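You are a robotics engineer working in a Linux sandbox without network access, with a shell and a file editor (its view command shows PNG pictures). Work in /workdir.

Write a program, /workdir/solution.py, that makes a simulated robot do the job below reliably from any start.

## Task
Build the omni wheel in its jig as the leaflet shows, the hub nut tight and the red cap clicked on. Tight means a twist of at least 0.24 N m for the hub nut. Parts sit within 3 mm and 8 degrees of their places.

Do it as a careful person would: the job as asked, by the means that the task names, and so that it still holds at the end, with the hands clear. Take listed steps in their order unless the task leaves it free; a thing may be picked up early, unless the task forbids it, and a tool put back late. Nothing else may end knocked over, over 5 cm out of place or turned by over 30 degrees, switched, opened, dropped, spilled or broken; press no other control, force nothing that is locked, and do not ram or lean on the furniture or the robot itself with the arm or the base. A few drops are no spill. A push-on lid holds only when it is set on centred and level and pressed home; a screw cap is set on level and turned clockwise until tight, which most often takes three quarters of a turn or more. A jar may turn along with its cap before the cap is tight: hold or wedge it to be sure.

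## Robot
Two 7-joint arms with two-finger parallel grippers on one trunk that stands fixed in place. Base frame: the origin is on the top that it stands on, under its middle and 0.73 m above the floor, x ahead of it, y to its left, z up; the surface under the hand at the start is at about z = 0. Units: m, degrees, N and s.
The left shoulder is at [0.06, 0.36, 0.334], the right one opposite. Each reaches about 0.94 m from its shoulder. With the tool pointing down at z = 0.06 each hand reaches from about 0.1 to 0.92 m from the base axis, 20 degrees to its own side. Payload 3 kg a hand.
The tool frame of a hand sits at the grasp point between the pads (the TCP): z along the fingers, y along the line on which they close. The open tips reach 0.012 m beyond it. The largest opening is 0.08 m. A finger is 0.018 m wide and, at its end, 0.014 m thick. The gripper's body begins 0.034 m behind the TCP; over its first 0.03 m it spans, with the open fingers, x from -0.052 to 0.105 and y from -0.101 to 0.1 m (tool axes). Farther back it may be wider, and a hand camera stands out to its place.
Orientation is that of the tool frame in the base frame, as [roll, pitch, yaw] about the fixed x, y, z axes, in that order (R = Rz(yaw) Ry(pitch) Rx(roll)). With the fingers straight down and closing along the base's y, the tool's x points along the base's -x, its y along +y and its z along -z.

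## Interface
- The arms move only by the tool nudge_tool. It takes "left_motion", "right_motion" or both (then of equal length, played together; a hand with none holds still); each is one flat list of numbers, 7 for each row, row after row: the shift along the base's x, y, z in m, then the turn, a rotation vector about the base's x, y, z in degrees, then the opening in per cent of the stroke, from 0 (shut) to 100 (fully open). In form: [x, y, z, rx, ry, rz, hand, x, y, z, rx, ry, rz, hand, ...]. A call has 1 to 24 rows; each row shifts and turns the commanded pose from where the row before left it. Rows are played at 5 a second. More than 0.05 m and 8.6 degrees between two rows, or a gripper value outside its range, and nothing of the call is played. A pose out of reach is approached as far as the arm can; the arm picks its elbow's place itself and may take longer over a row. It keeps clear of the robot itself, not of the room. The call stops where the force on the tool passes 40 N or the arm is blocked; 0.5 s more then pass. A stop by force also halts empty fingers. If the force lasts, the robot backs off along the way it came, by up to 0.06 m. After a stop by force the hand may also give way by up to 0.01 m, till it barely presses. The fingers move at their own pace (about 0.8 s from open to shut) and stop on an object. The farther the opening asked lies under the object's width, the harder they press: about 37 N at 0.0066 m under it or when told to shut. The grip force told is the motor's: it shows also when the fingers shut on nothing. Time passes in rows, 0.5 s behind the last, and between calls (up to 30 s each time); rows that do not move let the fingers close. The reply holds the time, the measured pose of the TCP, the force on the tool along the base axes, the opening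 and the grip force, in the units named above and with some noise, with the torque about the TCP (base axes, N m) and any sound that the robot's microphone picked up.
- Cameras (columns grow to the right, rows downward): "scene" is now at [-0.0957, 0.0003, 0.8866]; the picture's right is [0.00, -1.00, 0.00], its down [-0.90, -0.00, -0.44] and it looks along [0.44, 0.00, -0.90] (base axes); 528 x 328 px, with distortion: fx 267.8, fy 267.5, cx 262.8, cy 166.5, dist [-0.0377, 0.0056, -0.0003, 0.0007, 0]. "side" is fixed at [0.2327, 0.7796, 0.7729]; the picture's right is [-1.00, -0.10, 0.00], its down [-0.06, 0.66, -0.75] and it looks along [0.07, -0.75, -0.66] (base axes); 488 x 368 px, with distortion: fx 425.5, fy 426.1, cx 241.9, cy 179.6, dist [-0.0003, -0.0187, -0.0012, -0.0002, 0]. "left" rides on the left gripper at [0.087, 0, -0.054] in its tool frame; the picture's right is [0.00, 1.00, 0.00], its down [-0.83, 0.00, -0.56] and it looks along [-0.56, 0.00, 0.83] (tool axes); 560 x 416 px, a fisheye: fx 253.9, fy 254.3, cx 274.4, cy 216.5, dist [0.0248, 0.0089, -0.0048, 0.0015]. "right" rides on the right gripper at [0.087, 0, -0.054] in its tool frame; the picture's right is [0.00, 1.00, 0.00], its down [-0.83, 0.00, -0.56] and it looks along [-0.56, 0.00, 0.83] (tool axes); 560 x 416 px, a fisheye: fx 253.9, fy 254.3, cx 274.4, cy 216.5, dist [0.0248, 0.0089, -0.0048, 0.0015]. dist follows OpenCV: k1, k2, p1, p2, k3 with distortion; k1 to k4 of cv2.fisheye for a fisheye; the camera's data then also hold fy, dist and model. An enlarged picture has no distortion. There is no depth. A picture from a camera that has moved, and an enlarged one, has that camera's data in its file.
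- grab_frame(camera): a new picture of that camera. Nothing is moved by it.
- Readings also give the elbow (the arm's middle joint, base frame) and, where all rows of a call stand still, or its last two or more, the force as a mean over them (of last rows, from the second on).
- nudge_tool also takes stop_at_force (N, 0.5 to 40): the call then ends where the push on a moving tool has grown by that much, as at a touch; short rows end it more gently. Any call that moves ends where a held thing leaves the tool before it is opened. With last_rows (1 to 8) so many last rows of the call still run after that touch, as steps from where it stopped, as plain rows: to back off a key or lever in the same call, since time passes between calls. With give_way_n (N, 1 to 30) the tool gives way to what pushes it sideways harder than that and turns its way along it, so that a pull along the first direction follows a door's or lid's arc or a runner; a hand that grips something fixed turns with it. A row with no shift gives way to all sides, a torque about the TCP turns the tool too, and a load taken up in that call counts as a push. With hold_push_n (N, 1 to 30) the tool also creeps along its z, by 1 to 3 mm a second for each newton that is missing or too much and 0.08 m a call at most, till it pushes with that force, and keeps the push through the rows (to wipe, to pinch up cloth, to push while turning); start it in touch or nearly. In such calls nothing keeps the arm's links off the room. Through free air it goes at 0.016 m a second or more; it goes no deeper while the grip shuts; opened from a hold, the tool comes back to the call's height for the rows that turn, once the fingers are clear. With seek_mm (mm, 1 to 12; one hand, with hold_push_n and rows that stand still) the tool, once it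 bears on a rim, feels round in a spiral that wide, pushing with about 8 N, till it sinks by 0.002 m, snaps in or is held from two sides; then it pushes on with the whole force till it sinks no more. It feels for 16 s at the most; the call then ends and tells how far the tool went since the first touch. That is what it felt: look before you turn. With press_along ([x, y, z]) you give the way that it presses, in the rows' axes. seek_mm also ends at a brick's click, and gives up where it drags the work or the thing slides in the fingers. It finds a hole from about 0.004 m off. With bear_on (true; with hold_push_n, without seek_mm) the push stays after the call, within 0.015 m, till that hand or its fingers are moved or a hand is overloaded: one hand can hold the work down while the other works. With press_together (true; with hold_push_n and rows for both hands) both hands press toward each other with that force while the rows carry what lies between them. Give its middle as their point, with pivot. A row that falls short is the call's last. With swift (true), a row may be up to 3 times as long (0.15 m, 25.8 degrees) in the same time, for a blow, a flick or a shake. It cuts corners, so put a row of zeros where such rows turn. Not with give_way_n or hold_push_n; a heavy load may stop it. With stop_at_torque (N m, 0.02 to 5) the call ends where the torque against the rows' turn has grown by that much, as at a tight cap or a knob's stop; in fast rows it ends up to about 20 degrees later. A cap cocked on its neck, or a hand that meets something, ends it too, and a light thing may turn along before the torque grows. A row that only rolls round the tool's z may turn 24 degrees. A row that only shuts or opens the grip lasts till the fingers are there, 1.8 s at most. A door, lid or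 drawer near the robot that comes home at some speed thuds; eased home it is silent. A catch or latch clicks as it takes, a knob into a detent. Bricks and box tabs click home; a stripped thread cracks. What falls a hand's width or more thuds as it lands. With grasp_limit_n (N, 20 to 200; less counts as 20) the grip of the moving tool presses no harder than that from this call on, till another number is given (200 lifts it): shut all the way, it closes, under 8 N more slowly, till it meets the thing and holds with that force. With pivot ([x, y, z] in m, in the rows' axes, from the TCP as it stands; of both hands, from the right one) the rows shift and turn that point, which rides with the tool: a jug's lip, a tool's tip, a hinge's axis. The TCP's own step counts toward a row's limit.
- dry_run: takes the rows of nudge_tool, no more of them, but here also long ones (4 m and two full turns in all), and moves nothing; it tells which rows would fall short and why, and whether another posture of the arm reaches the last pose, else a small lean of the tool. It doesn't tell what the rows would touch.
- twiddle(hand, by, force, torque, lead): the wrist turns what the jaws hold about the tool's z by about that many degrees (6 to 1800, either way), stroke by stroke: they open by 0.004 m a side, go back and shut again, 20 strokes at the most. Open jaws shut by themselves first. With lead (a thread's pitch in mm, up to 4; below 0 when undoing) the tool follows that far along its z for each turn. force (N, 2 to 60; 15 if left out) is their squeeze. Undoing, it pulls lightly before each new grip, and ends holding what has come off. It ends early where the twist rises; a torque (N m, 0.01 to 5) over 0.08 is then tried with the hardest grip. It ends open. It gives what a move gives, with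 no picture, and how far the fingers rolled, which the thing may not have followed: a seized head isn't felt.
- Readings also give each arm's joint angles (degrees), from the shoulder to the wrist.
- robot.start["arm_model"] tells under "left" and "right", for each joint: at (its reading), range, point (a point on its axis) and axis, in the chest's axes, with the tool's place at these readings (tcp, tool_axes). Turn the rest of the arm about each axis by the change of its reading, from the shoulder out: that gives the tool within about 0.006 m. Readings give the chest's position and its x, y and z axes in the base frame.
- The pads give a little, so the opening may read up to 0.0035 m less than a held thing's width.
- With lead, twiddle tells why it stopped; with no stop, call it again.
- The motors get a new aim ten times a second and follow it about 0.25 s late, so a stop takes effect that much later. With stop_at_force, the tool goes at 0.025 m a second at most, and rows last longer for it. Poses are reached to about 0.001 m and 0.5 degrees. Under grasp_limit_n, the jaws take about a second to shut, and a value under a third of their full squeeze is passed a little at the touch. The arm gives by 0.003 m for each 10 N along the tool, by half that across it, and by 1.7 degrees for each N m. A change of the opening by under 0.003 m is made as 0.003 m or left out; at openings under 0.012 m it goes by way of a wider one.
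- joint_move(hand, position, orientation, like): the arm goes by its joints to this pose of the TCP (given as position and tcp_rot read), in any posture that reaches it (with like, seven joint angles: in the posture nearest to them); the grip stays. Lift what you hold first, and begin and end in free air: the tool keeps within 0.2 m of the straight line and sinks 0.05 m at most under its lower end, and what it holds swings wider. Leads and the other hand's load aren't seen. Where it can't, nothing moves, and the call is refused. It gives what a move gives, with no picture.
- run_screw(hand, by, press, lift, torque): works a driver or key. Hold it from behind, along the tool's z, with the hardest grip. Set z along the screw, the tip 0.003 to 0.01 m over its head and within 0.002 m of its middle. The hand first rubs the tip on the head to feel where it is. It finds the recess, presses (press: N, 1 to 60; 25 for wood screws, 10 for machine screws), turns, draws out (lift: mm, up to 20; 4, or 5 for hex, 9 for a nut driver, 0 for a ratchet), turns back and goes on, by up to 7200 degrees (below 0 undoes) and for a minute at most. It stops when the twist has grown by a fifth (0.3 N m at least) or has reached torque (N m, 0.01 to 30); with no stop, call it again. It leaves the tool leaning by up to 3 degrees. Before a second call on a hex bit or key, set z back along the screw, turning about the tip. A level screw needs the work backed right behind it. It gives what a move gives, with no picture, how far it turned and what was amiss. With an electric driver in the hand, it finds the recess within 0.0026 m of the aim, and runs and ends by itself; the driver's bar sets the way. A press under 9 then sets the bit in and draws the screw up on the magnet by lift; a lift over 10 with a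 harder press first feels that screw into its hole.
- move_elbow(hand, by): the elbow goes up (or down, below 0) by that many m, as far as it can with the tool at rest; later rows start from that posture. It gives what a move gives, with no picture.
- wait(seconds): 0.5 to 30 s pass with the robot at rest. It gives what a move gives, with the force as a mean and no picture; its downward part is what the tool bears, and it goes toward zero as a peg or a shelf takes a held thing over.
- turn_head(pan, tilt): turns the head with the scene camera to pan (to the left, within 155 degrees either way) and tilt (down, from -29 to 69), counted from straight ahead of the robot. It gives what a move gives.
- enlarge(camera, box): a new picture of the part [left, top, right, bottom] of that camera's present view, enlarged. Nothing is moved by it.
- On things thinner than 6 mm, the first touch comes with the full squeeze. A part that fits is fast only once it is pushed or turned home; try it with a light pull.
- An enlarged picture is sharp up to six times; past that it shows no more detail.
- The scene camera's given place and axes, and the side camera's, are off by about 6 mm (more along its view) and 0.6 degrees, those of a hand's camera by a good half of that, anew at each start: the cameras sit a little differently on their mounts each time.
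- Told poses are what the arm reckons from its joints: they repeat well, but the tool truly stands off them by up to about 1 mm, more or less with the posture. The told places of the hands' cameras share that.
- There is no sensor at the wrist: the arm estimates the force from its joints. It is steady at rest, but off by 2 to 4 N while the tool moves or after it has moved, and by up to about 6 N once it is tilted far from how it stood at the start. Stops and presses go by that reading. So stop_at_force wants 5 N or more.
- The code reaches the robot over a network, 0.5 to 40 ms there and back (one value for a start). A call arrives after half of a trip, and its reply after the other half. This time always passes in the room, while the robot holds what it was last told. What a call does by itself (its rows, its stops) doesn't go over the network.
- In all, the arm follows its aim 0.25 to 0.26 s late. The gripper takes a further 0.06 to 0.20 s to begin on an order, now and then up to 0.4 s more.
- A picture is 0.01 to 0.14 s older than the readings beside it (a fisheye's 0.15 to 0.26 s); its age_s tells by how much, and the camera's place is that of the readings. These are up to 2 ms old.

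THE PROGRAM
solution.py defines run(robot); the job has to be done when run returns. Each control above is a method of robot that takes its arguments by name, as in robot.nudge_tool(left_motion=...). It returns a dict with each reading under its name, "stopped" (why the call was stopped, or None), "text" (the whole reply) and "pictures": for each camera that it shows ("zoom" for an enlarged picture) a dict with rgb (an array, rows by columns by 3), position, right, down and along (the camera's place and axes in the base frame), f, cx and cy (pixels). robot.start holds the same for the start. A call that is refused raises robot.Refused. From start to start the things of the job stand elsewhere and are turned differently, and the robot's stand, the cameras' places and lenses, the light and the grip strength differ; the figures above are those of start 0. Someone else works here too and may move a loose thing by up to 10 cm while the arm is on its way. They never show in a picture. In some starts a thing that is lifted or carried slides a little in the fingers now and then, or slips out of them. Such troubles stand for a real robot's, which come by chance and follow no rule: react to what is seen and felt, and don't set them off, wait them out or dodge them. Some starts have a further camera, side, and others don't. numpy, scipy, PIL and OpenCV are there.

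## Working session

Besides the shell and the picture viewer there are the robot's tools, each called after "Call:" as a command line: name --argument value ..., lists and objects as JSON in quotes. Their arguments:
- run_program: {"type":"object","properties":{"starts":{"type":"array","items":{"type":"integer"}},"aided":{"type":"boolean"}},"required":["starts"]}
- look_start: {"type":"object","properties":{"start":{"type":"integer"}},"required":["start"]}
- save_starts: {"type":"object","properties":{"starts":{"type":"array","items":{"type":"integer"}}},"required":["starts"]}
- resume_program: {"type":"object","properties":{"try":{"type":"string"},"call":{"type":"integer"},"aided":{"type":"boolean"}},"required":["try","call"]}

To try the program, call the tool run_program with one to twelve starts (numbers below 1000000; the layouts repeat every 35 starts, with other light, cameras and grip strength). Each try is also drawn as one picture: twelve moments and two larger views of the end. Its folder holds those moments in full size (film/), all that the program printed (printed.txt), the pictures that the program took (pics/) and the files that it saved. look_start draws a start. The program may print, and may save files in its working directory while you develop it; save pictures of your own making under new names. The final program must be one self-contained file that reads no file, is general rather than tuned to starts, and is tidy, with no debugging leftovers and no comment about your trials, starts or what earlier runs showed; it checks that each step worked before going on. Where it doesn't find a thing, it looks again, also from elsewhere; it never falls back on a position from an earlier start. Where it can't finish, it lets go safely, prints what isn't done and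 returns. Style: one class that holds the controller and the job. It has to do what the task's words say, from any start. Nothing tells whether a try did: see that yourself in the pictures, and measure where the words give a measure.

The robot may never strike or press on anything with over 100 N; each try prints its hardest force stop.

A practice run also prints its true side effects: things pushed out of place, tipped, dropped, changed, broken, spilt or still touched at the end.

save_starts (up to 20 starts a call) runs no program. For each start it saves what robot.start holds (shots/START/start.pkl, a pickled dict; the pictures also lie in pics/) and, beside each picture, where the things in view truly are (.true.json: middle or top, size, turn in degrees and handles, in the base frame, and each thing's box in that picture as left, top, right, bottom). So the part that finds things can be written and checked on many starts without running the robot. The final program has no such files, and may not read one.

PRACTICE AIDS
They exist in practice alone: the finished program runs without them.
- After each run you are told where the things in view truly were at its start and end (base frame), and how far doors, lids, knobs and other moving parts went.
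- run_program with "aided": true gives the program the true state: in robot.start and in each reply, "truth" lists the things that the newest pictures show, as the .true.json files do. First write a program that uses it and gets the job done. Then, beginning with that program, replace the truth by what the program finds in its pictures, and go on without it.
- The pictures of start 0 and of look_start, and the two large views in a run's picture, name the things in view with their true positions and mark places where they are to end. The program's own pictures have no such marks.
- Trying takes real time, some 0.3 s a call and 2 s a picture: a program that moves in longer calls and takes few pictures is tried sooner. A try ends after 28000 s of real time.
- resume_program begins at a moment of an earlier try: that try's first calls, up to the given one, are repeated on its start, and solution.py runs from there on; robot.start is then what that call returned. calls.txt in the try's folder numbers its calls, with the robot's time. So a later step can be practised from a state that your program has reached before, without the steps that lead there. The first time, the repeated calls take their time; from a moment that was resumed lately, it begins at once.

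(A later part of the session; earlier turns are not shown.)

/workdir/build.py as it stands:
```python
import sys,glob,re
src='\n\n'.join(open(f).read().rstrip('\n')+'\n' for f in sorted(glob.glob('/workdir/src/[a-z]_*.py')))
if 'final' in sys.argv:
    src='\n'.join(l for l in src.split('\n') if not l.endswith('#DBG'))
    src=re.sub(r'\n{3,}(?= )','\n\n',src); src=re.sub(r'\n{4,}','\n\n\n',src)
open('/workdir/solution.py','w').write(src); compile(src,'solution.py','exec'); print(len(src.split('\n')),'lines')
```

Call:
run_program --starts '[213,214,216,218,221,222,226,227,232,234,240,244]'

```text
start 213: the program ran to its end; ended at 847 s after 554 calls; force stops 0; side effects: none; picture: runs/033_start213/film.png
truly, at the start (base frame, m): wheel hub middle [0.303, -0.471, 0.046], turned 101.0 degrees; roller carrier middle [0.196, -0.02, 0.008], turned -151.0 degrees; wheel roller middle [0.26, -0.23, 0.02], turned -93.0 degrees; wheel roller middle [0.257, -0.282, 0.02], turned -93.0 degrees; wheel roller middle [0.254, -0.334, 0.02], turned -93.0 degrees; wheel roller middle [0.251, -0.386, 0.02], turned -93.0 degrees; carrier cover middle [0.335, 0.052, 0.01], turned -1.0 degrees; roller carrier middle [0.158, 0.227, 0.008], turned -154.0 degrees; wheel roller middle [0.335, -0.234, 0.02], turned -93.0 degrees; wheel roller middle [0.332, -0.286, 0.02], turned -93.0 degrees; wheel roller middle [0.33, -0.338, 0.02], turned -93.0 degrees; wheel roller middle [0.327, -0.39, 0.02], turned -93.0 degrees; carrier cover middle [0.44, 0.208, 0.01], turned 127.0 degrees; hub nut middle [0.148, -0.24, 0.011], turned 6.0 degrees; hub cap middle [0.451, -0.394, 0.007], turned -10.0 degrees; wheel leaflet middle [0.626, -0.117, 0.133], turned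 -87.0 degrees
truly, at the end (base frame, m): wheel hub middle [0.33, -0.1, 0.054], turned 179.0 degrees; roller carrier middle [0.33, -0.1, 0.026], turned -179.0 degrees; wheel roller middle [0.288, -0.101, 0.031], turned -179.0 degrees; wheel roller middle [0.3, -0.071, 0.066], turned -43.0 degrees; wheel roller middle [0.302, -0.131, 0.066], turned 47.0 degrees; wheel roller middle [0.36, -0.128, 0.066], turned -43.0 degrees; carrier cover middle [0.33, -0.1, 0.044], turned 1.0 degrees; roller carrier middle [0.33, -0.1, 0.062], turned 137.0 degrees; wheel roller middle [0.33, -0.057, 0.031], turned -89.0 degrees; wheel roller middle [0.331, -0.142, 0.031], turned -89.0 degrees; wheel roller middle [0.371, -0.099, 0.031], turned 1.0 degrees; wheel roller middle [0.358, -0.069, 0.066], turned -134.0 degrees; carrier cover middle [0.33, -0.1, 0.08], turned 46.0 degrees; hub nut middle [0.33, -0.1, 0.1], turned 20.0 degrees; hub cap middle [0.33, -0.1, 0.11], turned 38.0 degrees
The wheel is built; the nut bore a twist of 0.46 N m.

start 214: the program ran to its end; ended at 423 s after 333 calls; force stops 0; side effects: none; picture: runs/033_start214/film.png
truly, at the start (base frame, m): wheel hub middle [0.131, -0.245, 0.046], turned 166.0 degrees; roller carrier middle [0.182, 0.109, 0.008], turned -166.0 degrees; wheel roller middle [0.278, -0.305, 0.02], turned -103.0 degrees; wheel roller middle [0.266, -0.355, 0.02], turned -103.0 degrees; wheel roller middle [0.254, -0.406, 0.02], turned -103.0 degrees; wheel roller middle [0.242, -0.456, 0.02], turned -103.0 degrees; carrier cover middle [0.341, 0.06, 0.01], turned -168.0 degrees; roller carrier middle [0.217, 0.251, 0.008], turned 24.0 degrees; wheel roller middle [0.352, -0.322, 0.02],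 turned -103.0 degrees; wheel roller middle [0.34, -0.373, 0.02], turned -103.0 degrees; wheel roller middle [0.328, -0.423, 0.02], turned -103.0 degrees; wheel roller middle [0.316, -0.474, 0.02], turned -103.0 degrees; carrier cover middle [0.376, 0.206, 0.01], turned 152.0 degrees; hub nut middle [0.16, -0.155, 0.011], turned -156.0 degrees; hub cap middle [0.415, -0.376, 0.007], turned -91.0 degrees; wheel leaflet middle [0.588, -0.151, 0.133], turned -86.0 degrees
truly, at the end (base frame, m): wheel hub middle [0.28, -0.15, 0.054], turned 179.0 degrees; roller carrier middle [0.28, -0.15, 0.026], turned 89.0 degrees; wheel roller middle [0.322, -0.151, 0.031], turned -1.0 degrees; wheel roller middle [0.282, -0.107, 0.031], turned -91.0 degrees; wheel roller middle [0.255, -0.405, 0.02], turned -103.0 degrees; wheel roller middle [0.243, -0.456, 0.02], turned -103.0 degrees; carrier cover middle [0.28, -0.15, 0.044], turned 179.0 degrees; roller carrier middle [0.28, -0.15, 0.062], turned -48.0 degrees; wheel roller middle [0.238, -0.149, 0.031], turned 179.0 degrees; wheel roller middle [0.28, -0.191, 0.031], turned -91.0 degrees; wheel roller middle [0.312, -0.122, 0.067], turned -138.0 degrees; wheel roller middle [0.316, -0.474, 0.02], turned -104.0 degrees; carrier cover middle [0.376, 0.206, 0.01], turned 152.0 degrees; hub nut middle [0.16, -0.155, 0.011], turned -156.0 degrees; hub cap middle [0.415, -0.376, 0.007], turned -91.0 degrees
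Stopped: the left arm cannot get out of the way. Not done: roller 2 of the yellow carrier, roller 3 of the yellow carrier, roller 4 of the yellow carrier, yellow cover, nut, cap.

start 216: the program ran to its end; ended at 828 s after 548 calls; force stops 0; side effects: none; picture: runs/033_start216/film.png
truly, at the start (base frame, m): wheel hub middle [0.112, -0.231, 0.046], turned -14.0 degrees; roller carrier middle [0.233, 0.09, 0.008], turned 83.0 degrees; wheel roller middle [0.297, -0.215, 0.02], turned -91.0 degrees; wheel roller middle [0.296, -0.267, 0.02], turned -91.0 degrees; wheel roller middle [0.295, -0.319, 0.02], turned -91.0 degrees; wheel roller middle [0.293, -0.371, 0.02], turned -91.0 degrees; carrier cover middle [0.387, 0.03, 0.01], turned -89.0 degrees; roller carrier middle [0.259, 0.241, 0.008], turned 87.0 degrees; wheel roller middle [0.373, -0.217, 0.02], turned -91.0 degrees; wheel roller middle [0.372, -0.269, 0.02], turned -91.0 degrees; wheel roller middle [0.371, -0.321, 0.02], turned -91.0 degrees; wheel roller middle [0.369, -0.373, 0.02], turned -91.0 degrees; carrier cover middle [0.457, 0.3, 0.01], turned 12.0 degrees; hub nut middle [0.186, -0.349, 0.011], turned -88.0 degrees; hub cap middle [0.438, -0.412, 0.007], turned -4.0 degrees; wheel leaflet middle [0.578, -0.111, 0.133], turned -90.0 degrees
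truly, at the end (base frame, m): wheel hub middle [0.33, -0.1, 0.054], turned -1.0 degrees; roller carrier middle [0.33, -0.1, 0.026], turned 90.0 degrees; wheel roller middle [0.359, -0.13, 0.066], turned -46.0 degrees; wheel roller middle [0.33, -0.142, 0.031], turned -91.0 degrees; wheel roller middle [0.36, -0.072, 0.066], turned -136.0 degrees; wheel roller middle [0.301, -0.07, 0.066], turned -46.0 degrees; carrier cover middle [0.33, -0.1, 0.044], turned -90.0 degrees; roller carrier middle [0.33, -0.1, 0.062], turned 44.0 degrees; wheel roller middle [0.33, -0.058, 0.031], turned -90.0 degrees; wheel roller middle [0.288, -0.1, 0.031], turned 180.0 degrees; wheel roller middle [0.372, -0.1, 0.031], turned 0.0 degrees; wheel roller middle [0.3, -0.13, 0.066], turned -136.0 degrees; carrier cover middle [0.33, -0.1, 0.08], turned -46.0 degrees; hub nut middle [0.33, -0.1, 0.1], turned -5.0 degrees; hub cap middle [0.33, -0.1, 0.11], turned 40.0 degrees
The wheel is built; the nut bore a twist of 0.51 N m.

start 218: the program ran to its end; ended at 799 s after 539 calls; force stops 0; side effects: none; picture: runs/033_start218/film.png
truly, at the start (base frame, m): wheel hub middle [0.138, -0.053, 0.046], turned 13.0 degrees; roller carrier middle [0.186, 0.097, 0.008], turned -174.0 degrees; wheel roller middle [0.275, -0.177, 0.02], turned -113.0 degrees; wheel roller middle [0.255, -0.225, 0.02], turned -113.0 degrees; wheel roller middle [0.235, -0.273, 0.02], turned -113.0 degrees; wheel roller middle [0.214, -0.32, 0.02], turned -113.0 degrees; carrier cover middle [0.374, 0.092, 0.01], turned 141.0 degrees; roller carrier middle [0.04, 0.17, 0.008], turned 24.0 degrees; wheel roller middle [0.345, -0.206, 0.02], turned -113.0 degrees; wheel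 roller middle [0.325, -0.254, 0.02], turned -113.0 degrees; wheel roller middle [0.304, -0.302, 0.02], turned -113.0 degrees; wheel roller middle [0.284, -0.35, 0.02], turned -113.0 degrees; carrier cover middle [0.27, 0.321, 0.01], turned -128.0 degrees; hub nut middle [0.433, -0.073, 0.011], turned -150.0 degrees; hub cap middle [0.274, -0.504, 0.007], turned -43.0 degrees; wheel leaflet middle [0.59, -0.039, 0.133], turned -90.0 degrees
truly, at the end (base frame, m): wheel hub middle [0.28, -0.05, 0.054], turned -1.0 degrees; roller carrier middle [0.28, -0.05, 0.026], turned 179.0 degrees; wheel roller middle [0.281, -0.008, 0.031], turned -91.0 degrees; wheel roller middle [0.322, -0.05, 0.031], turned -1.0 degrees; wheel roller middle [0.25, -0.079, 0.066], turned -135.0 degrees; wheel roller middle [0.309, -0.08, 0.066], turned 134.0 degrees; carrier cover middle [0.28, -0.05, 0.044], turned 89.0 degrees; roller carrier middle [0.28, -0.05, 0.062], turned 44.0 degrees; wheel roller middle [0.238, -0.049, 0.031], turned 179.0 degrees; wheel roller middle [0.28, -0.091, 0.031], turned -91.0 degrees; wheel roller middle [0.309, -0.021, 0.066], turned -136.0 degrees; wheel roller middle [0.251, -0.02, 0.066], turned -46.0 degrees; carrier cover middle [0.28, -0.05, 0.08], turned -136.0 degrees; hub nut middle [0.28, -0.05, 0.1], turned -159.0 degrees; hub cap middle [0.28, -0.05, 0.11], turned -103.0 degrees
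truly, parts that move: second left window handle turns from 0 (shut) to 90 (open) degrees: 0 at the start, 0 to 0 on the way, 0 at the end; second right window handle turns from 0 (shut) to 90 (open) degrees: 0 at the start, 0 to 0 on the way, 0 at the end
The wheel is built; the nut bore a twist of 0.52 N m.

start 221: the program ran to its end; ended at 875 s after 583 calls; force stops 0; side effects: none; picture: runs/033_start221/film.png
truly, at the start (base frame, m): wheel hub middle [0.206, -0.063, 0.046], turned -22.0 degrees; roller carrier middle [0.117, 0.115, 0.008], turned -99.0 degrees; wheel roller middle [0.319, 0.051, 0.02], turned -94.0 degrees; wheel roller middle [0.315, -0.001, 0.02], turned -94.0 degrees; wheel roller middle [0.312, -0.052, 0.02], turned -94.0 degrees; wheel roller middle [0.308, -0.104, 0.02], turned -94.0 degrees; carrier cover middle [0.252, 0.329, 0.01], turned -40.0 degrees; roller carrier middle [0.13, 0.482, 0.008], turned 95.0 degrees; wheel roller middle [0.394, 0.046, 0.02], turned -94.0 degrees; wheel roller middle [0.391, -0.006, 0.02], turned -94.0 degrees; wheel roller middle [0.388, -0.057, 0.02], turned -94.0 degrees; wheel roller middle [0.384, -0.109, 0.02], turned -94.0 degrees; carrier cover middle [0.366, 0.589, 0.01], turned 104.0 degrees; hub nut middle [0.144, -0.2, 0.011], turned 7.0 degrees; hub cap middle [0.568, -0.009, 0.007], turned 76.0 degrees; wheel leaflet middle [0.559, 0.261, 0.133], turned -93.0 degrees
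truly, at the end (base frame, m): wheel hub middle [0.33, 0.2, 0.054], turned -1.0 degrees; roller carrier middle [0.33, 0.2, 0.026], turned -91.0 degrees; wheel roller middle [0.331, 0.242, 0.031], turned -91.0 degrees; wheel roller middle [0.372, 0.2, 0.031], turned -1.0 degrees; wheel roller middle [0.3, 0.17, 0.066], turned -135.0 degrees; wheel roller middle [0.301, 0.23, 0.066], turned -44.0 degrees; carrier cover middle [0.33, 0.2, 0.044], turned -91.0 degrees; roller carrier middle [0.33, 0.2, 0.062], turned 45.0 degrees; wheel roller middle [0.36, 0.171, 0.066], turned -45.0 degrees; wheel roller middle [0.289, 0.201, 0.031], turned -1.0 degrees; wheel roller middle [0.33, 0.159, 0.031], turned -91.0 degrees; wheel roller middle [0.359, 0.23, 0.066], turned -135.0 degrees; carrier cover middle [0.33, 0.2, 0.08], turned 45.0 degrees; hub nut middle [0.33, 0.2, 0.1], turned 29.0 degrees; hub cap middle [0.33, 0.2, 0.11], turned 79.0 degrees
The wheel is built; the nut bore a twist of 0.47 N m.

start 222: the program ran to its end; ended at 922 s after 628 calls; force stops 0; side effects: none; picture: runs/033_start222/film.png
truly, at the start (base frame, m): wheel hub middle [0.395, 0.245, 0.046], turned -154.0 degrees; roller carrier middle [0.024, 0.497, 0.008], turned 66.0 degrees; wheel roller middle [0.122, 0.107, 0.02], turned -79.0 degrees; wheel roller middle [0.132, 0.056, 0.02], turned -79.0 degrees; wheel roller middle [0.142, 0.005, 0.02], turned -79.0 degrees; wheel roller middle [0.153, -0.046, 0.02], turned -79.0 degrees; carrier cover middle [0.314, 0.395, 0.01], turned -169.0 degrees; roller carrier middle [0.28, 0.569, 0.008], turned 87.0 degrees; wheel roller middle [0.197, 0.122, 0.02], turned -79.0 degrees; wheel roller middle [0.207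, 0.071, 0.02], turned -79.0 degrees; wheel roller middle [0.217, 0.02, 0.02], turned -79.0 degrees; wheel roller middle [0.227, -0.031, 0.02], turned -79.0 degrees; carrier cover middle [0.443, 0.587, 0.01], turned -14.0 degrees; hub nut middle [0.292, -0.138, 0.011], turned 43.0 degrees; hub cap middle [0.399, -0.054, 0.007], turned 21.0 degrees; wheel leaflet middle [0.557, 0.268, 0.133], turned -93.0 degrees
truly, at the end (base frame, m): wheel hub middle [0.28, 0.25, 0.054], turned 179.0 degrees; roller carrier middle [0.28, 0.25, 0.026], turned 0.0 degrees; wheel roller middle [0.25, 0.279, 0.066], turned -45.0 degrees; wheel roller middle [0.31, 0.221, 0.066], turned -45.0 degrees; wheel roller middle [0.309, 0.28, 0.066], turned 45.0 degrees; wheel roller middle [0.251, 0.22, 0.066], turned -135.0 degrees; carrier cover middle [0.28, 0.25, 0.044], turned 179.0 degrees; roller carrier middle [0.28, 0.25, 0.062], turned 45.0 degrees; wheel roller middle [0.28, 0.292, 0.031], turned -90.0 degrees; wheel roller middle [0.238, 0.251, 0.031], turned 0.0 degrees; wheel roller middle [0.28, 0.209, 0.031], turned 90.0 degrees; wheel roller middle [0.321, 0.25, 0.031], turned 180.0 degrees; carrier cover middle [0.28, 0.25, 0.08], turned 45.0 degrees; hub nut middle [0.28, 0.25, 0.1], turned 44.0 degrees; hub cap middle [0.28, 0.25, 0.11], turned 53.0 degrees
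truly, parts that move: second right window handle turns from 0 (shut) to 90 (open) degrees: 0 at the start, 0 to 0 on the way, 0 at the end; second left window handle turns from 0 (shut) to 90 (open) degrees: 0 at the start, 0 to 0 on the way, 0 at the end
The wheel is built; the nut bore a twist of 0.54 N m.

start 226: the program ran to its end; ended at 789 s after 546 calls; force stops 0; side effects: none; picture: runs/033_start226/film.png
truly, at the start (base frame, m): wheel hub middle [0.456, -0.263, 0.046], turned 80.0 degrees; roller carrier middle [0.138, -0.061, 0.008], turned 33.0 degrees; wheel roller middle [0.257, -0.247, 0.02], turned -90.0 degrees; wheel roller middle [0.257, -0.299, 0.02], turned -90.0 degrees; wheel roller middle [0.257, -0.351, 0.02], turned -90.0 degrees; wheel roller middle [0.257, -0.403, 0.02], turned -90.0 degrees; carrier cover middle [0.412, 0.096, 0.01], turned 28.0 degrees; roller carrier middle [0.214, 0.118, 0.008], turned -129.0 degrees; wheel roller middle [0.333, -0.247, 0.02], turned -90.0 degrees; wheel roller middle [0.333, -0.299, 0.02], turned -90.0 degrees; wheel roller middle [0.333, -0.351, 0.02], turned -90.0 degrees; wheel roller middle [0.333, -0.403, 0.02], turned -90.0 degrees; carrier cover middle [0.611, 0.16, 0.01], turned -130.0 degrees; hub nut middle [0.181, -0.207, 0.011], turned -44.0 degrees; hub cap middle [0.441, -0.195, 0.007], turned 96.0 degrees; wheel leaflet middle [0.622, -0.17, 0.133], turned -91.0 degrees
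truly, at the end (base frame, m): wheel hub middle [0.33, -0.1, 0.054], turned 89.0 degrees; roller carrier middle [0.33, -0.1, 0.026], turned 91.0 degrees; wheel roller middle [0.331, -0.142, 0.031], turned -89.0 degrees; wheel roller middle [0.33, -0.058, 0.031], turned -90.0 degrees; wheel roller middle [0.36, -0.13, 0.066], turned -45.0 degrees; wheel roller middle [0.3, -0.129, 0.066], turned 45.0 degrees; carrier cover middle [0.33, -0.1, 0.044], turned 1.0 degrees; roller carrier middle [0.33, -0.1, 0.062], turned -135.0 degrees; wheel roller middle [0.289, -0.1, 0.031], turned -179.0 degrees; wheel roller middle [0.372, -0.099, 0.031], turned 1.0 degrees; wheel roller middle [0.36, -0.071, 0.066], turned -135.0 degrees; wheel roller middle [0.301, -0.07, 0.066], turned 135.0 degrees; carrier cover middle [0.33, -0.1, 0.08], turned -136.0 degrees; hub nut middle [0.33, -0.1, 0.1], turned -52.0 degrees; hub cap middle [0.33, -0.1, 0.11], turned 98.0 degrees
The wheel is built; the nut bore a twist of 0.49 N m.

start 227: the program ran to its end; ended at 854 s after 591 calls; force stops 0; side effects: none; picture: runs/033_start227/film.png
truly, at the start (base frame, m): wheel hub middle [0.146, -0.257, 0.046], turned -34.0 degrees; roller carrier middle [0.142, 0.091, 0.008], turned 16.0 degrees; wheel roller middle [0.264, -0.023, 0.02], turned -95.0 degrees; wheel roller middle [0.259, -0.075, 0.02], turned -95.0 degrees; wheel roller middle [0.255, -0.127, 0.02], turned -95.0 degrees; wheel roller middle [0.251, -0.179, 0.02], turned -95.0 degrees; carrier cover middle [0.395, 0.274, 0.01], turned 169.0 degrees; roller carrier middle [0.236, 0.294, 0.008], turned -3.0 degrees; wheel roller middle [0.339, -0.029, 0.02], turned -95.0 degrees; wheel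 roller middle [0.335, -0.081, 0.02], turned -95.0 degrees; wheel roller middle [0.331, -0.133, 0.02], turned -95.0 degrees; wheel roller middle [0.327, -0.185, 0.02], turned -95.0 degrees; carrier cover middle [0.371, 0.46, 0.01], turned -28.0 degrees; hub nut middle [0.448, -0.093, 0.011], turned 105.0 degrees; hub cap middle [0.172, -0.083, 0.007], turned 73.0 degrees; wheel leaflet middle [0.62, 0.041, 0.133], turned -98.0 degrees
truly, at the end (base frame, m): wheel hub middle [0.33, 0.1, 0.054], turned -91.0 degrees; roller carrier middle [0.33, 0.1, 0.026], turned -1.0 degrees; wheel roller middle [0.372, 0.1, 0.031], turned 0.0 degrees; wheel roller middle [0.301, 0.13, 0.066], turned -46.0 degrees; wheel roller middle [0.359, 0.07, 0.066], turned -46.0 degrees; wheel roller middle [0.359, 0.13, 0.066], turned -136.0 degrees; carrier cover middle [0.33, 0.1, 0.044], turned 179.0 degrees; roller carrier middle [0.33, 0.1, 0.062], turned -46.0 degrees; wheel roller middle [0.33, 0.142, 0.031], turned -91.0 degrees; wheel roller middle [0.288, 0.101, 0.031], turned -1.0 degrees; wheel roller middle [0.329, 0.059, 0.031], turned -91.0 degrees; wheel roller middle [0.3, 0.072, 0.066], turned -136.0 degrees; carrier cover middle [0.33, 0.1, 0.08], turned -46.0 degrees; hub nut middle [0.33, 0.1, 0.1], turned 83.0 degrees; hub cap middle [0.33, 0.1, 0.11], turned 105.0 degrees
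truly, parts that move: second right window handle turns from 0 (shut) to 90 (open) degrees: 0 at the start, 0 to 0 on the way, 0 at the end
The wheel is built; the nut bore a twist of 0.50 N m.

start 232: the program ran to its end; ended at 885 s after 603 calls; force stops 0; side effects: none; picture: runs/033_start232/film.png
truly, at the start (base frame, m): wheel hub middle [0.518, -0.457, 0.046], turned 128.0 degrees; roller carrier middle [0.11, -0.162, 0.008], turned -73.0 degrees; wheel roller middle [0.3, -0.28, 0.02], turned -80.0 degrees; wheel roller middle [0.308, -0.331, 0.02], turned -80.0 degrees; wheel roller middle [0.317, -0.383, 0.02], turned -80.0 degrees; wheel roller middle [0.325, -0.434, 0.02], turned -80.0 degrees; carrier cover middle [0.302, 0.063, 0.01], turned -86.0 degrees; roller carrier middle [0.126, 0.172, 0.008], turned 114.0 degrees; wheel roller middle [0.374, -0.268, 0.02], turned -80.0 degrees; wheel roller middle [0.383, -0.319, 0.02], turned -80.0 degrees; wheel roller middle [0.392, -0.37, 0.02], turned -80.0 degrees; wheel roller middle [0.4, -0.421, 0.02], turned -80.0 degrees; carrier cover middle [0.444, 0.19, 0.01], turned -67.0 degrees; hub cap middle [0.228, -0.407, 0.007], turned -141.0 degrees; wheel leaflet middle [0.612, -0.161, 0.133], turned -85.0 degrees; roller holder middle [0.35, -0.351, 0.011], turned -80.0 degrees
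truly, at the end (base frame, m): wheel hub middle [0.33, -0.15, 0.054], turned 179.0 degrees; roller carrier middle [0.33, -0.15, 0.026], turned -91.0 degrees; wheel roller middle [0.372, -0.151, 0.031], turned -1.0 degrees; wheel roller middle [0.301, -0.12, 0.066], turned -46.0 degrees; wheel roller middle [0.301, -0.179, 0.066], turned -136.0 degrees; wheel roller middle [0.359, -0.181, 0.066], turned 134.0 degrees; carrier cover middle [0.33, -0.15, 0.044], turned -91.0 degrees; roller carrier middle [0.33, -0.15, 0.062], turned 44.0 degrees; wheel roller middle [0.33, -0.192, 0.031], turned -91.0 degrees; wheel roller middle [0.288, -0.15, 0.031], turned 179.0 degrees; wheel roller middle [0.36, -0.121, 0.066], turned 44.0 degrees; wheel roller middle [0.331, -0.109, 0.031], turned 89.0 degrees; carrier cover middle [0.33, -0.15, 0.08], turned -136.0 degrees; hub nut middle [0.33, -0.15, 0.1], turned 80.0 degrees; hub cap middle [0.33, -0.15, 0.11], turned 174.0 degrees
The wheel is built; the nut bore a twist of 0.51 N m.

start 234: the program ran to its end; ended at 881 s after 607 calls; force stops 0; side effects: none; picture: runs/033_start234/film.png
truly, at the start (base frame, m): wheel hub middle [0.442, -0.131, 0.046], turned -2.0 degrees; roller carrier middle [0.159, 0.067, 0.008], turned 83.0 degrees; wheel roller middle [0.184, -0.188, 0.02], turned -80.0 degrees; wheel roller middle [0.193, -0.24, 0.02], turned -80.0 degrees; wheel roller middle [0.202, -0.291, 0.02], turned -80.0 degrees; wheel roller middle [0.211, -0.342, 0.02], turned -80.0 degrees; carrier cover middle [0.389, 0.169, 0.01], turned 128.0 degrees; roller carrier middle [0.147, 0.228, 0.008], turned -166.0 degrees; wheel roller middle [0.259, -0.175, 0.02], turned -80.0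 degrees; wheel roller middle [0.268, -0.227, 0.02], turned -80.0 degrees; wheel roller middle [0.277, -0.278, 0.02], turned -80.0 degrees; wheel roller middle [0.285, -0.329, 0.02], turned -80.0 degrees; carrier cover middle [0.442, 0.328, 0.01], turned 138.0 degrees; hub nut middle [0.166, -0.054, 0.011], turned 133.0 degrees; hub cap middle [0.274, -0.1, 0.007], turned -129.0 degrees; wheel leaflet middle [0.615, -0.099, 0.133], turned -82.0 degrees
truly, at the end (base frame, m): wheel hub middle [0.33, 0.0, 0.054], turned 0.0 degrees; roller carrier middle [0.33, 0.0, 0.026], turned 90.0 degrees; wheel roller middle [0.288, 0.001, 0.031], turned 0.0 degrees; wheel roller middle [0.301, 0.03, 0.066], turned 135.0 degrees; wheel roller middle [0.3, -0.03, 0.066], turned 44.0 degrees; wheel roller middle [0.36, -0.03, 0.066], turned -46.0 degrees; carrier cover middle [0.33, 0.0, 0.044], turned 90.0 degrees; roller carrier middle [0.33, 0.0, 0.062], turned -135.0 degrees; wheel roller middle [0.373, 0.0, 0.031], turned 0.0 degrees; wheel roller middle [0.33, 0.042, 0.031], turned -91.0 degrees; wheel roller middle [0.33, -0.041, 0.031], turned 90.0 degrees; wheel roller middle [0.36, 0.03, 0.066], turned -135.0 degrees; carrier cover middle [0.33, 0.0, 0.08], turned 45.0 degrees; hub nut middle [0.33, 0.0, 0.1], turned 137.0 degrees; hub cap middle [0.33, 0.0, 0.11], turned -129.0 degrees
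The wheel is built; the nut bore a twist of 0.53 N m.

start 240: the program ran to its end; ended at 220 s after 164 calls; force stops 0; side effects: none; picture: runs/033_start240/film.png
truly, at the start (base frame, m): wheel hub middle [0.363, -0.063, 0.046], turned 94.0 degrees; roller carrier middle [0.059, 0.14, 0.008], turned 143.0 degrees; wheel roller middle [0.197, -0.115, 0.02], turned -83.0 degrees; wheel roller middle [0.203, -0.167, 0.02], turned -83.0 degrees; wheel roller middle [0.209, -0.218, 0.02], turned -83.0 degrees; wheel roller middle [0.215, -0.27, 0.02], turned -83.0 degrees; carrier cover middle [0.296, 0.242, 0.01], turned 115.0 degrees; roller carrier middle [0.282, 0.474, 0.008], turned 130.0 degrees; wheel roller middle [0.272, -0.106, 0.02], turned -83.0 degrees; wheel roller middle [0.278, -0.158, 0.02], turned -83.0 degrees; wheel roller middle [0.284, -0.209, 0.02], turned -83.0 degrees; wheel roller middle [0.29, -0.261, 0.02], turned -83.0 degrees; carrier cover middle [0.467, 0.378, 0.01], turned 123.0 degrees; hub nut middle [0.174, 0.133, 0.011], turned 96.0 degrees; hub cap middle [0.322, -0.35, 0.007], turned -117.0 degrees; second right window handle middle [0.879, -0.259, 0.447], turned to 0.0 degrees (shut 0.0, open 90.0)
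truly, at the end (base frame, m): wheel hub middle [0.28, 0.05, 0.054], turned 90.0 degrees; roller carrier middle [0.097, 0.051, 0.008], turned 143.0 degrees; wheel roller middle [0.197, -0.115, 0.02], turned -83.0 degrees; wheel roller middle [0.203, -0.167, 0.02], turned -83.0 degrees; wheel roller middle [0.209, -0.218, 0.02], turned -83.0 degrees; wheel roller middle [0.215, -0.27, 0.02], turned -83.0 degrees; carrier cover middle [0.296, 0.242, 0.01], turned 115.0 degrees; roller carrier middle [0.282, 0.474, 0.008], turned 130.0 degrees; wheel roller middle [0.272, -0.106, 0.02], turned -83.0 degrees; wheel roller middle [0.278, -0.158, 0.02], turned -83.0 degrees; wheel roller middle [0.284, -0.209, 0.02], turned -83.0 degrees; wheel roller middle [0.29, -0.261, 0.02], turned -83.0 degrees; carrier cover middle [0.467, 0.378, 0.01], turned 123.0 degrees; hub nut middle [0.174, 0.133, 0.011], turned 96.0 degrees; hub cap middle [0.322, -0.35, 0.007], turned -117.0 degrees
truly, parts that move: second right window handle turns from 0 (shut) to 90 (open) degrees: 0 at the start, 0 to 0 on the way, 0 at the end
Stopped: there is no free place for the blue carrier. Not done: blue carrier, roller 1 of the blue carrier, roller 2 of the blue carrier, roller 3 of the blue carrier, roller 4 of the blue carrier, blue cover, yellow carrier, roller 1 of the yellow carrier, roller 2 of the yellow carrier, roller 3 of the yellow carrier, roller 4 of the yellow carrier, yellow cover, nut, cap.

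start 244: the program ran to its end; ended at 766 s after 515 calls; force stops 0; side effects: none; picture: runs/033_start244/film.png
truly, at the start (base frame, m): wheel hub middle [0.45, 0.069, 0.046], turned 96.0 degrees; roller carrier middle [0.118, 0.143, 0.008], turned 94.0 degrees; wheel roller middle [0.211, -0.13, 0.02], turned -113.0 degrees; wheel roller middle [0.191, -0.178, 0.02], turned -113.0 degrees; wheel roller middle [0.17, -0.226, 0.02], turned -113.0 degrees; wheel roller middle [0.15, -0.274, 0.02], turned -113.0 degrees; carrier cover middle [0.402, 0.226, 0.01], turned -88.0 degrees; roller carrier middle [0.244, 0.354, 0.008], turned 124.0 degrees; wheel roller middle [0.281, -0.16, 0.02], turned -113.0 degrees; wheel roller middle [0.261, -0.208, 0.02], turned -113.0 degrees; wheel roller middle [0.24, -0.256, 0.02], turned -113.0 degrees; wheel roller middle [0.22, -0.303, 0.02], turned -113.0 degrees; carrier cover middle [0.413, 0.38, 0.01], turned -28.0 degrees; hub nut middle [0.209, 0.106, 0.011], turned 8.0 degrees; hub cap middle [0.357, -0.315, 0.007], turned 83.0 degrees; wheel leaflet middle [0.606, -0.04, 0.133], turned -91.0 degrees
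truly, at the end (base frame, m): wheel hub middle [0.33, 0.0, 0.054], turned 89.0 degrees; roller carrier middle [0.33, 0.0, 0.026], turned 89.0 degrees; wheel roller middle [0.331, 0.041, 0.031], turned -91.0 degrees; wheel roller middle [0.33, -0.042, 0.031], turned -91.0 degrees; wheel roller middle [0.301, -0.03, 0.066], turned -135.0 degrees; wheel roller middle [0.36, 0.03, 0.066], turned -136.0 degrees; carrier cover middle [0.33, 0.0, 0.044], turned -91.0 degrees; roller carrier middle [0.33, 0.0, 0.062], turned 45.0 degrees; wheel roller middle [0.372, -0.001, 0.031], turned -1.0 degrees; wheel roller middle [0.289, 0.0, 0.031], turned 179.0 degrees; wheel roller middle [0.301, 0.03, 0.066], turned -45.0 degrees; wheel roller middle [0.36, -0.029, 0.066], turned 135.0 degrees; carrier cover middle [0.33, 0.0, 0.08], turned -45.0 degrees; hub nut middle [0.33, 0.0, 0.1], turned -24.0 degrees; hub cap middle [0.33, 0.0, 0.11], turned 99.0 degrees
truly, parts that move: second right window handle turns from 0 (shut) to 90 (open) degrees: 0 at the start, 0 to 0 on the way, 0 at the end
The wheel is built; the nut bore a twist of 0.57 N m.
```

View /workdir/runs/033_start214/film.png

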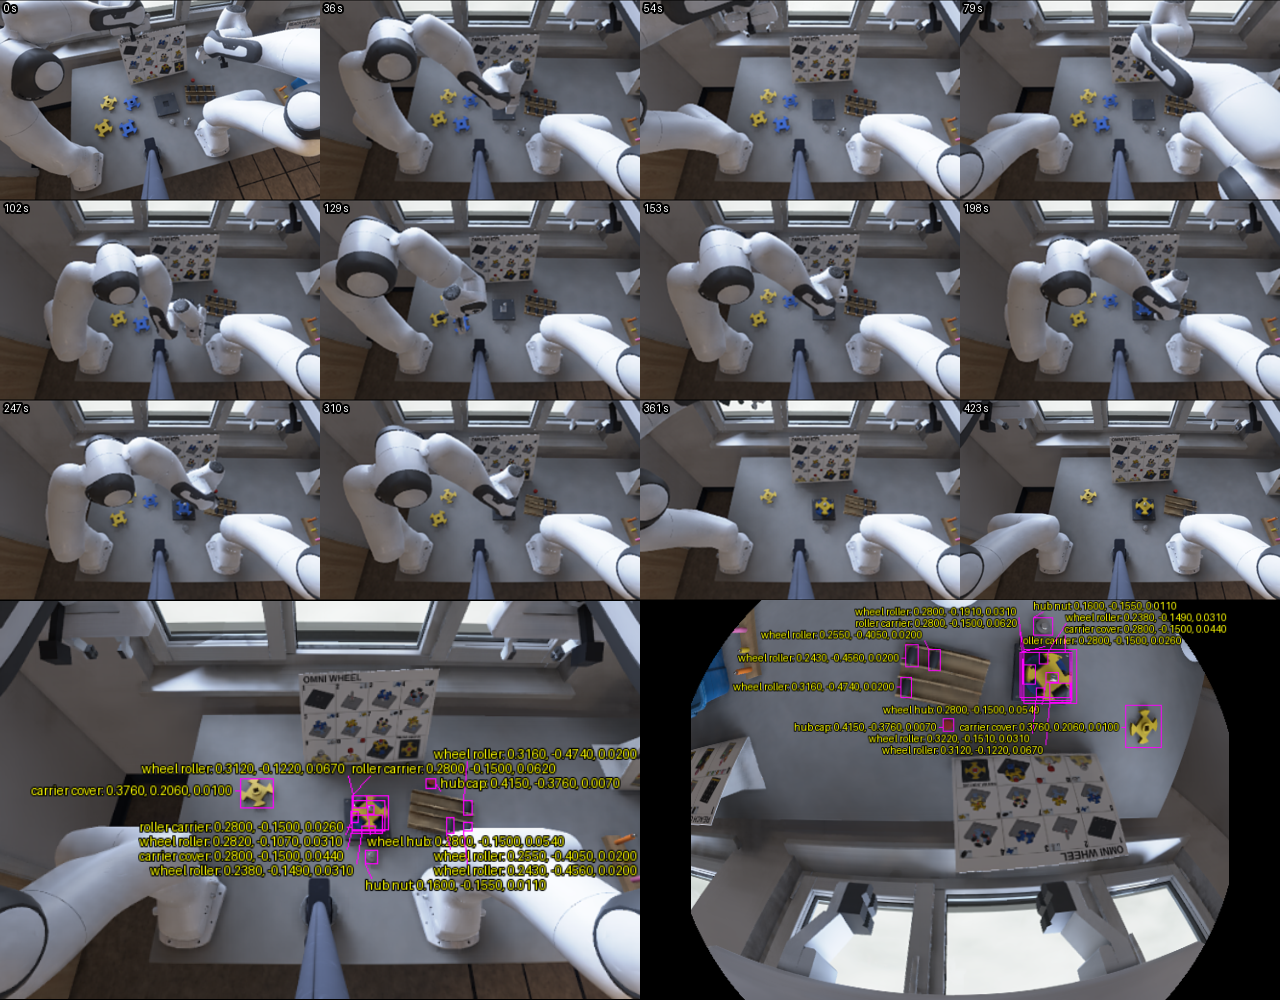

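View /workdir/runs/033_start240/film.png

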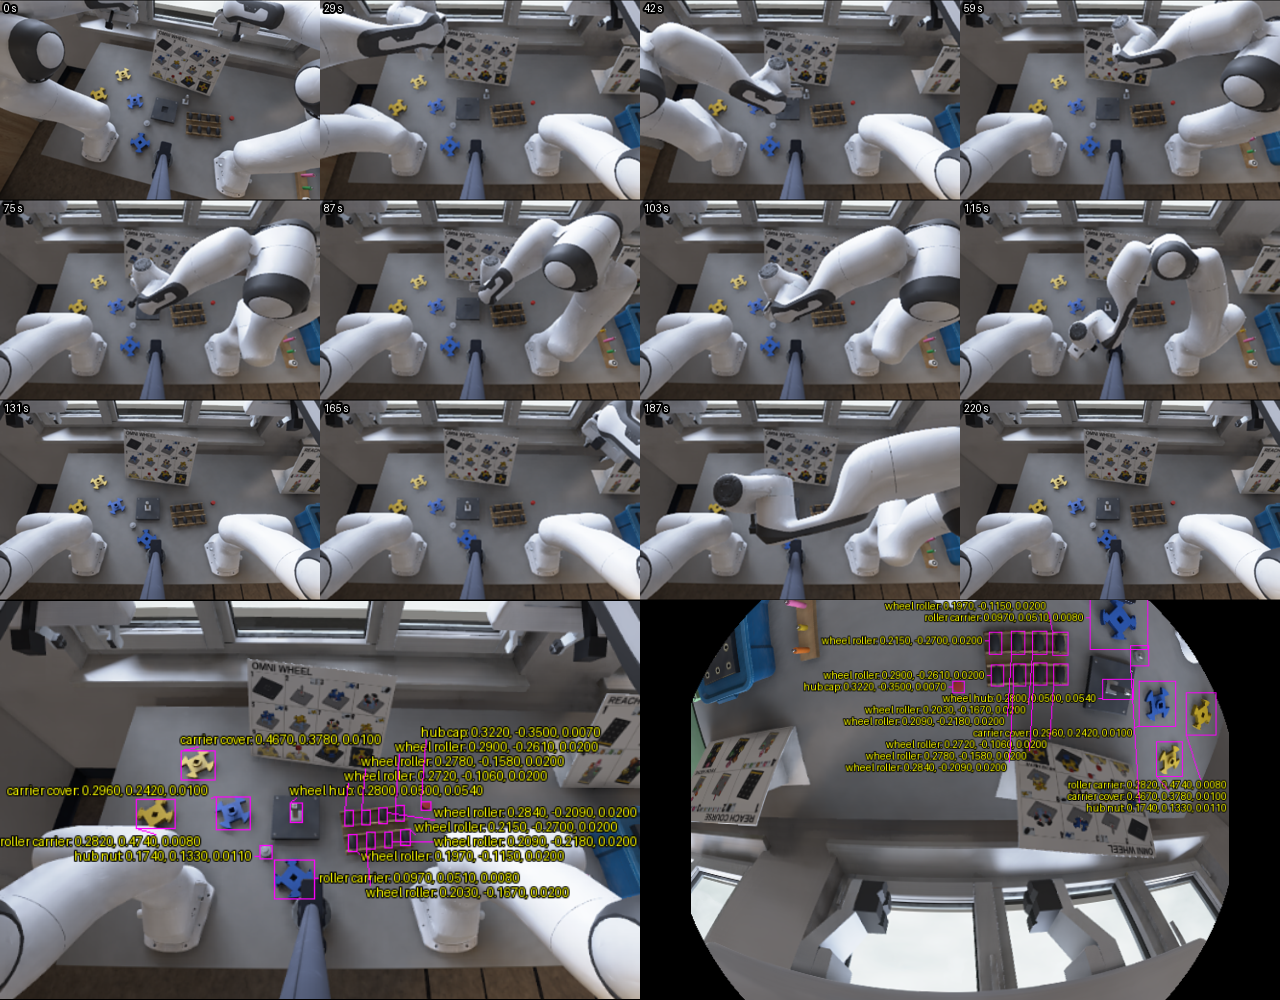

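```bash
cd /workdir; tail -32 runs/033_start214/calls.txt | cut -c1-260; echo; tail -62 runs/033_start240/calls.txt | cut -c1-200
```

```text
302 383.4 s wait
303 383.4 s enlarge
304 383.5 s enlarge
305 384.4 s nudge_tool
306 387.5 s nudge_tool
307 389.8 s nudge_tool
308 390.7 s nudge_tool
309 391.8 s nudge_tool
310 392.8 s wait
311 392.8 s enlarge
312 395.2 s joint_move
313 396.4 s joint_move
314 397.6 s joint_move
315 398.8 s joint_move
316 399.6 s joint_move
317 400.3 s nudge_tool
318 401.3 s wait
319 401.3 s enlarge
320 401.6 s enlarge
321 402.3 s nudge_tool
322 402.4 s dry_run
323 403.1 s nudge_tool
324 405.3 s joint_move
325 406.6 s joint_move
326 406.6 s dry_run
327 413.8 s joint_move
328 415.2 s joint_move
329 416.6 s joint_move
330 418.1 s joint_move
331 420.1 s joint_move
332 422.2 s joint_move
333 423.0 s joint_move

103 131.3 s enlarge
104 131.3 s enlarge
105 131.3 s enlarge
106 131.4 s enlarge
107 131.4 s enlarge
108 131.4 s enlarge
109 131.5 s enlarge
110 146.8 s joint_move
111 148.9 s joint_move
112 151.1 s joint_move
113 152.1 s wait
114 152.1 s enlarge
115 152.2 s enlarge
116 152.2 s enlarge
117 152.3 s enlarge
118 156.1 s joint_move
119 158.2 s joint_move
120 160.4 s joint_move
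121 162.6 s joint_move
122 164.7 s joint_move
123 166.9 s joint_move
124 167.9 s wait
125 167.9 s enlarge
126 167.9 s enlarge
127 168.0 s enlarge
128 168.1 s enlarge
129 172.2 s joint_move
130 175.3 s joint_move
131 177.7 s joint_move
132 180.0 s joint_move
133 180.0 s dry_run
134 182.9 s nudge_tool
135 183.9 s wait
136 183.9 s enlarge
137 184.0 s enlarge
138 184.0 s enlarge
139 184.1 s enlarge
140 187.5 s nudge_tool
141 189.1 s joint_move
142 190.6 s joint_move
143 192.0 s joint_move
144 193.4 s joint_move
145 193.4 s dry_run
146 196.3 s nudge_tool
147 197.2 s nudge_tool
148 198.2 s wait
149 198.2 s enlarge
150 199.1 s nudge_tool
151 199.1 s dry_run
152 202.0 s nudge_tool
153 203.0 s wait
154 203.0 s enlarge
155 204.7 s nudge_tool
156 206.0 s nudge_tool
157 207.2 s nudge_tool
158 210.7 s nudge_tool
159 211.6 s nudge_tool
160 212.7 s nudge_tool
161 214.5 s joint_move
162 216.6 s joint_move
163 217.8 s joint_move
164 219.9 s joint_move
```

```bash
cd /workdir && python3 build.py && cat src/d_arm.py
```

```text
1739 lines
# ------------------------------------------------------------------ the arms

MIRROR = {"left": np.array([1, -1, 1.0]), "right": np.ones(3)}
SHOULDER = np.array([0.06, -0.36, 0.334])
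UPPER_ARM = np.array([0.0825, 0, 0.316])
FOREARM = np.array([-0.0825, 0, 0.384])
WRIST = np.array([-0.088, 0, 0.207])
LOWEST = np.array([-164, -99, -164, 6, -164, -33, -209.0])
HIGHEST = np.array([164, 99, 164, 174, 164, 179, 119.0])
PARKED = np.array([0, -45, 0, 125, 0, 100, 0.0])
DOWN = pose(pitch=180)

# Balls that fill each link, as x, y, z and radius from the joint before it.
UPPER_BALLS = np.array([(0, -0.07, 0, 0.06), (0, 0, 0, 0.06), (0, 0.07, 0, 0.06),
                        (0, 0, 0.07, 0.058), (0, 0, 0.14, 0.058), (0, 0, 0.21, 0.058)])
FOREARM_BALLS = np.array([(0, -0.055, 0, 0.058), (0, 0, 0, 0.058), (0, 0.055, 0, 0.058),
                          (-0.0825, 0, 0.08, 0.058), (-0.0825, 0, 0.14, 0.058), (-0.0825, 0, 0.2, 0.06),
                          (-0.0825, 0, 0.27, 0.065), (-0.0825, 0, 0.33, 0.065)])
WRIST_BALLS = np.array([(0, -0.07, 0, 0.05), (0, 0, 0, 0.052), (0, 0.07, 0, 0.05),
                        (-0.088, 0, -0.035, 0.046), (-0.088, 0, 0.02, 0.048), (-0.088, 0, 0.075, 0.048)])
RADII = np.concatenate([UPPER_BALLS, FOREARM_BALLS, WRIST_BALLS])[:, 3]
UPPER, OUTER, FAR = slice(0, 6), slice(6, None), slice(13, None)


def forward(hand, joints):
    """The tool's poses and the centres of the arm's balls for postures."""
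    q, mirror = np.moveaxis(np.asarray(joints, float), -1, 0), MIRROR[hand]
    lifted = spin(2, q[0]) @ spin(1, q[1])
    upper = lifted @ spin(2, q[2])
    fore = upper @ spin(1, q[3])
    last = fore @ spin(2, q[4]) @ spin(1, q[5])
    elbow = SHOULDER + upper @ UPPER_ARM
    wrist = elbow + fore @ FOREARM
    tool = np.zeros(q[0].shape + (4, 4))
    tool[..., :3, :3] = last @ spin(2, q[6]) * mirror * mirror[:, None]
    tool[..., :3, 3], tool[..., 3, 3] = (wrist + last @ WRIST) * mirror, 1
    balls = [origin[..., None, :] + local[:, :3] @ np.swapaxes(axes, -1, -2) for origin, axes, local in
             ((SHOULDER, lifted, UPPER_BALLS), (elbow, fore, FOREARM_BALLS), (wrist, last, WRIST_BALLS))]
    return tool, np.concatenate(balls, -2) * mirror


def solve_arm(hand, tool, q7):
    """The four postures that reach a pose for each angle of the last joint (NaN where there is none)."""
    mirror = MIRROR[hand]
    last = tool[:3, :3] * mirror * mirror[:, None] @ spin(2, -q7)
    reach = tool[:3, 3] * mirror - last @ WRIST - SHOULDER
    a, b = np.linalg.norm(UPPER_ARM), np.linalg.norm(FOREARM)
    bend = np.arctan2(UPPER_ARM[0], UPPER_ARM[2]) - np.arctan2(FOREARM[0], FOREARM[2])
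    found = []
    with np.errstate(invalid="ignore"):
        q4 = np.degrees(np.arccos(((reach**2).sum(1) - a * a - b * b) / (2 * a * b)) + bend)
        in_fore, in_last = UPPER_ARM @ spin(1, q4) + FOREARM, np.einsum("nji,nj->ni", last, reach)
        for flip in (1, -1):
            x = flip * np.sqrt(in_fore[:, 0] ** 2 - in_last[:, 1] ** 2)
            q5 = np.degrees(np.arctan2(-in_last[:, 1] / in_fore[:, 0], x / in_fore[:, 0]))
            q6 = (np.degrees(np.arctan2(x, in_fore[:, 2]) - np.arctan2(in_last[:, 0], in_last[:, 2])) + 90) % 360 - 90
            upper = last @ spin(1, -q6) @ spin(2, -q5) @ spin(1, -q4)
            for lean in (1, -1):
                q1 = np.degrees(np.arctan2(lean * upper[:, 1, 2], lean * upper[:, 0, 2]))
                q2 = lean * np.degrees(np.arccos(upper[:, 2, 2]))
                q3 = np.degrees(np.arctan2(lean * upper[:, 2, 1], -lean * upper[:, 2, 0]))
                found.append(np.stack([q1, q2, q3, q4, q5, q6, q7], 1))
    return np.array(found)


def postures(hand, tool):
    """The postures within the joints' ranges that reach a pose, among them those with the elbow upright."""
    pitch = 3.0
    q7 = np.arange(LOWEST[6], HIGHEST[6], pitch)
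    swept = solve_arm(hand, tool, q7)
    aside = np.sin(swept[::2, :, 1] * DEG) * np.sin(swept[::2, :, 2] * DEG)
    flip, k = np.nonzero(aside[:, :-1] * aside[:, 1:] < 0)
    upright = solve_arm(hand, tool, q7[k] + pitch * aside[flip, k] / (aside[flip, k] - aside[flip, k + 1]))
    found = np.concatenate([swept, upright], 1).reshape(-1, 7)
    return found[((found > LOWEST) & (found < HIGHEST)).all(1)]


def posture_above(hand, joints, height):
    """The posture nearest to this one that has the tool higher by so much, or else the same."""
    choice = postures(hand, raised(forward(hand, joints)[0], height)) if height > 0.01 else ()
    return choice[np.abs(choice - joints).sum(1).argmin()] if len(choice) else joints


def hand_balls():
    """Balls that fill the hand and its camera, in the tool's frame."""
    palm = [(0, y, z, r) for z, r, half in ((-54, 21, 80), (-78, 26, 74)) for y in np.linspace(-half, half, 9)]
    box = [(-40, y, z, 13) for y in (-11, 11) for z in (-55, -72)]
    camera = [(x, y, z, 11) for x, z in ((80, -46), (95, -56), (93, -76), (76, -66)) for y in (-6, 6)]
    strut = [(60, 0, -88, 12), (40, 0, -105, 14)]
    return np.array(palm + box + camera + strut) * MM


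def finger_balls(gap):
    finger = ((-3, 7, 5, 7), (3, 7, 5, 7), (0, 8, -5, 9), (0, 12, -16, 11), (0, 15, -27, 12))
    return np.array([(x, side * (gap / 2 / MM + y), z, r) for side in (1, -1) for x, y, z, r in finger]) * MM


def from_segment(points, a, b):
    a, b = np.array(a), np.array(b)
    share = np.clip((points - a) @ (b - a) / ((b - a) @ (b - a)), 0, 1)
    return np.linalg.norm(points - a - share[..., None] * (b - a), axis=-1)


def from_trunk(points):
    """The distance from the robot's fixed parts: the arms' feet and columns, and the mast."""
    x, y, z = points[..., 0], np.abs(points[..., 1]), points[..., 2]
    return np.min([outside(np.hypot(x - np.clip(x, -0.05, 0.063), y - 0.354) - 0.1, z - 0.15),
                   outside(np.hypot(x - 0.06, y - 0.36) - 0.069, z - 0.334),
                   outside(np.hypot(x, y) - 0.052, z - 0.06),
                   outside(np.abs(x + 0.02) - 0.09, y - 0.03, np.abs(z - 0.1) - 0.025),
                   from_segment(points, (0, 0, 0.1), (-0.1, 0, 0.9)) - 0.022], 0)


def between_balls(centres, radii, other_centres, other_radii):
    gaps = np.linalg.norm(centres[..., :, None, :] - other_centres[..., None, :, :], axis=-1)
    return (gaps - radii[:, None] - other_radii).min((-1, -2))


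def awkwardness(joints):
    """How poor postures are: near a joint's end, the elbow swung aside, or the wrist turned over."""
    room = np.minimum(joints - LOWEST, HIGHEST - joints)
    return ((np.maximum(0, 1 - room / [25, 15, 25, 9, 12, 12, 25]) ** 2).sum(-1) * 6
            + (joints[..., 2] / 50) ** 2 + np.abs(joints[..., 4]) / 60 + (joints[..., 0] / 110) ** 4)
```

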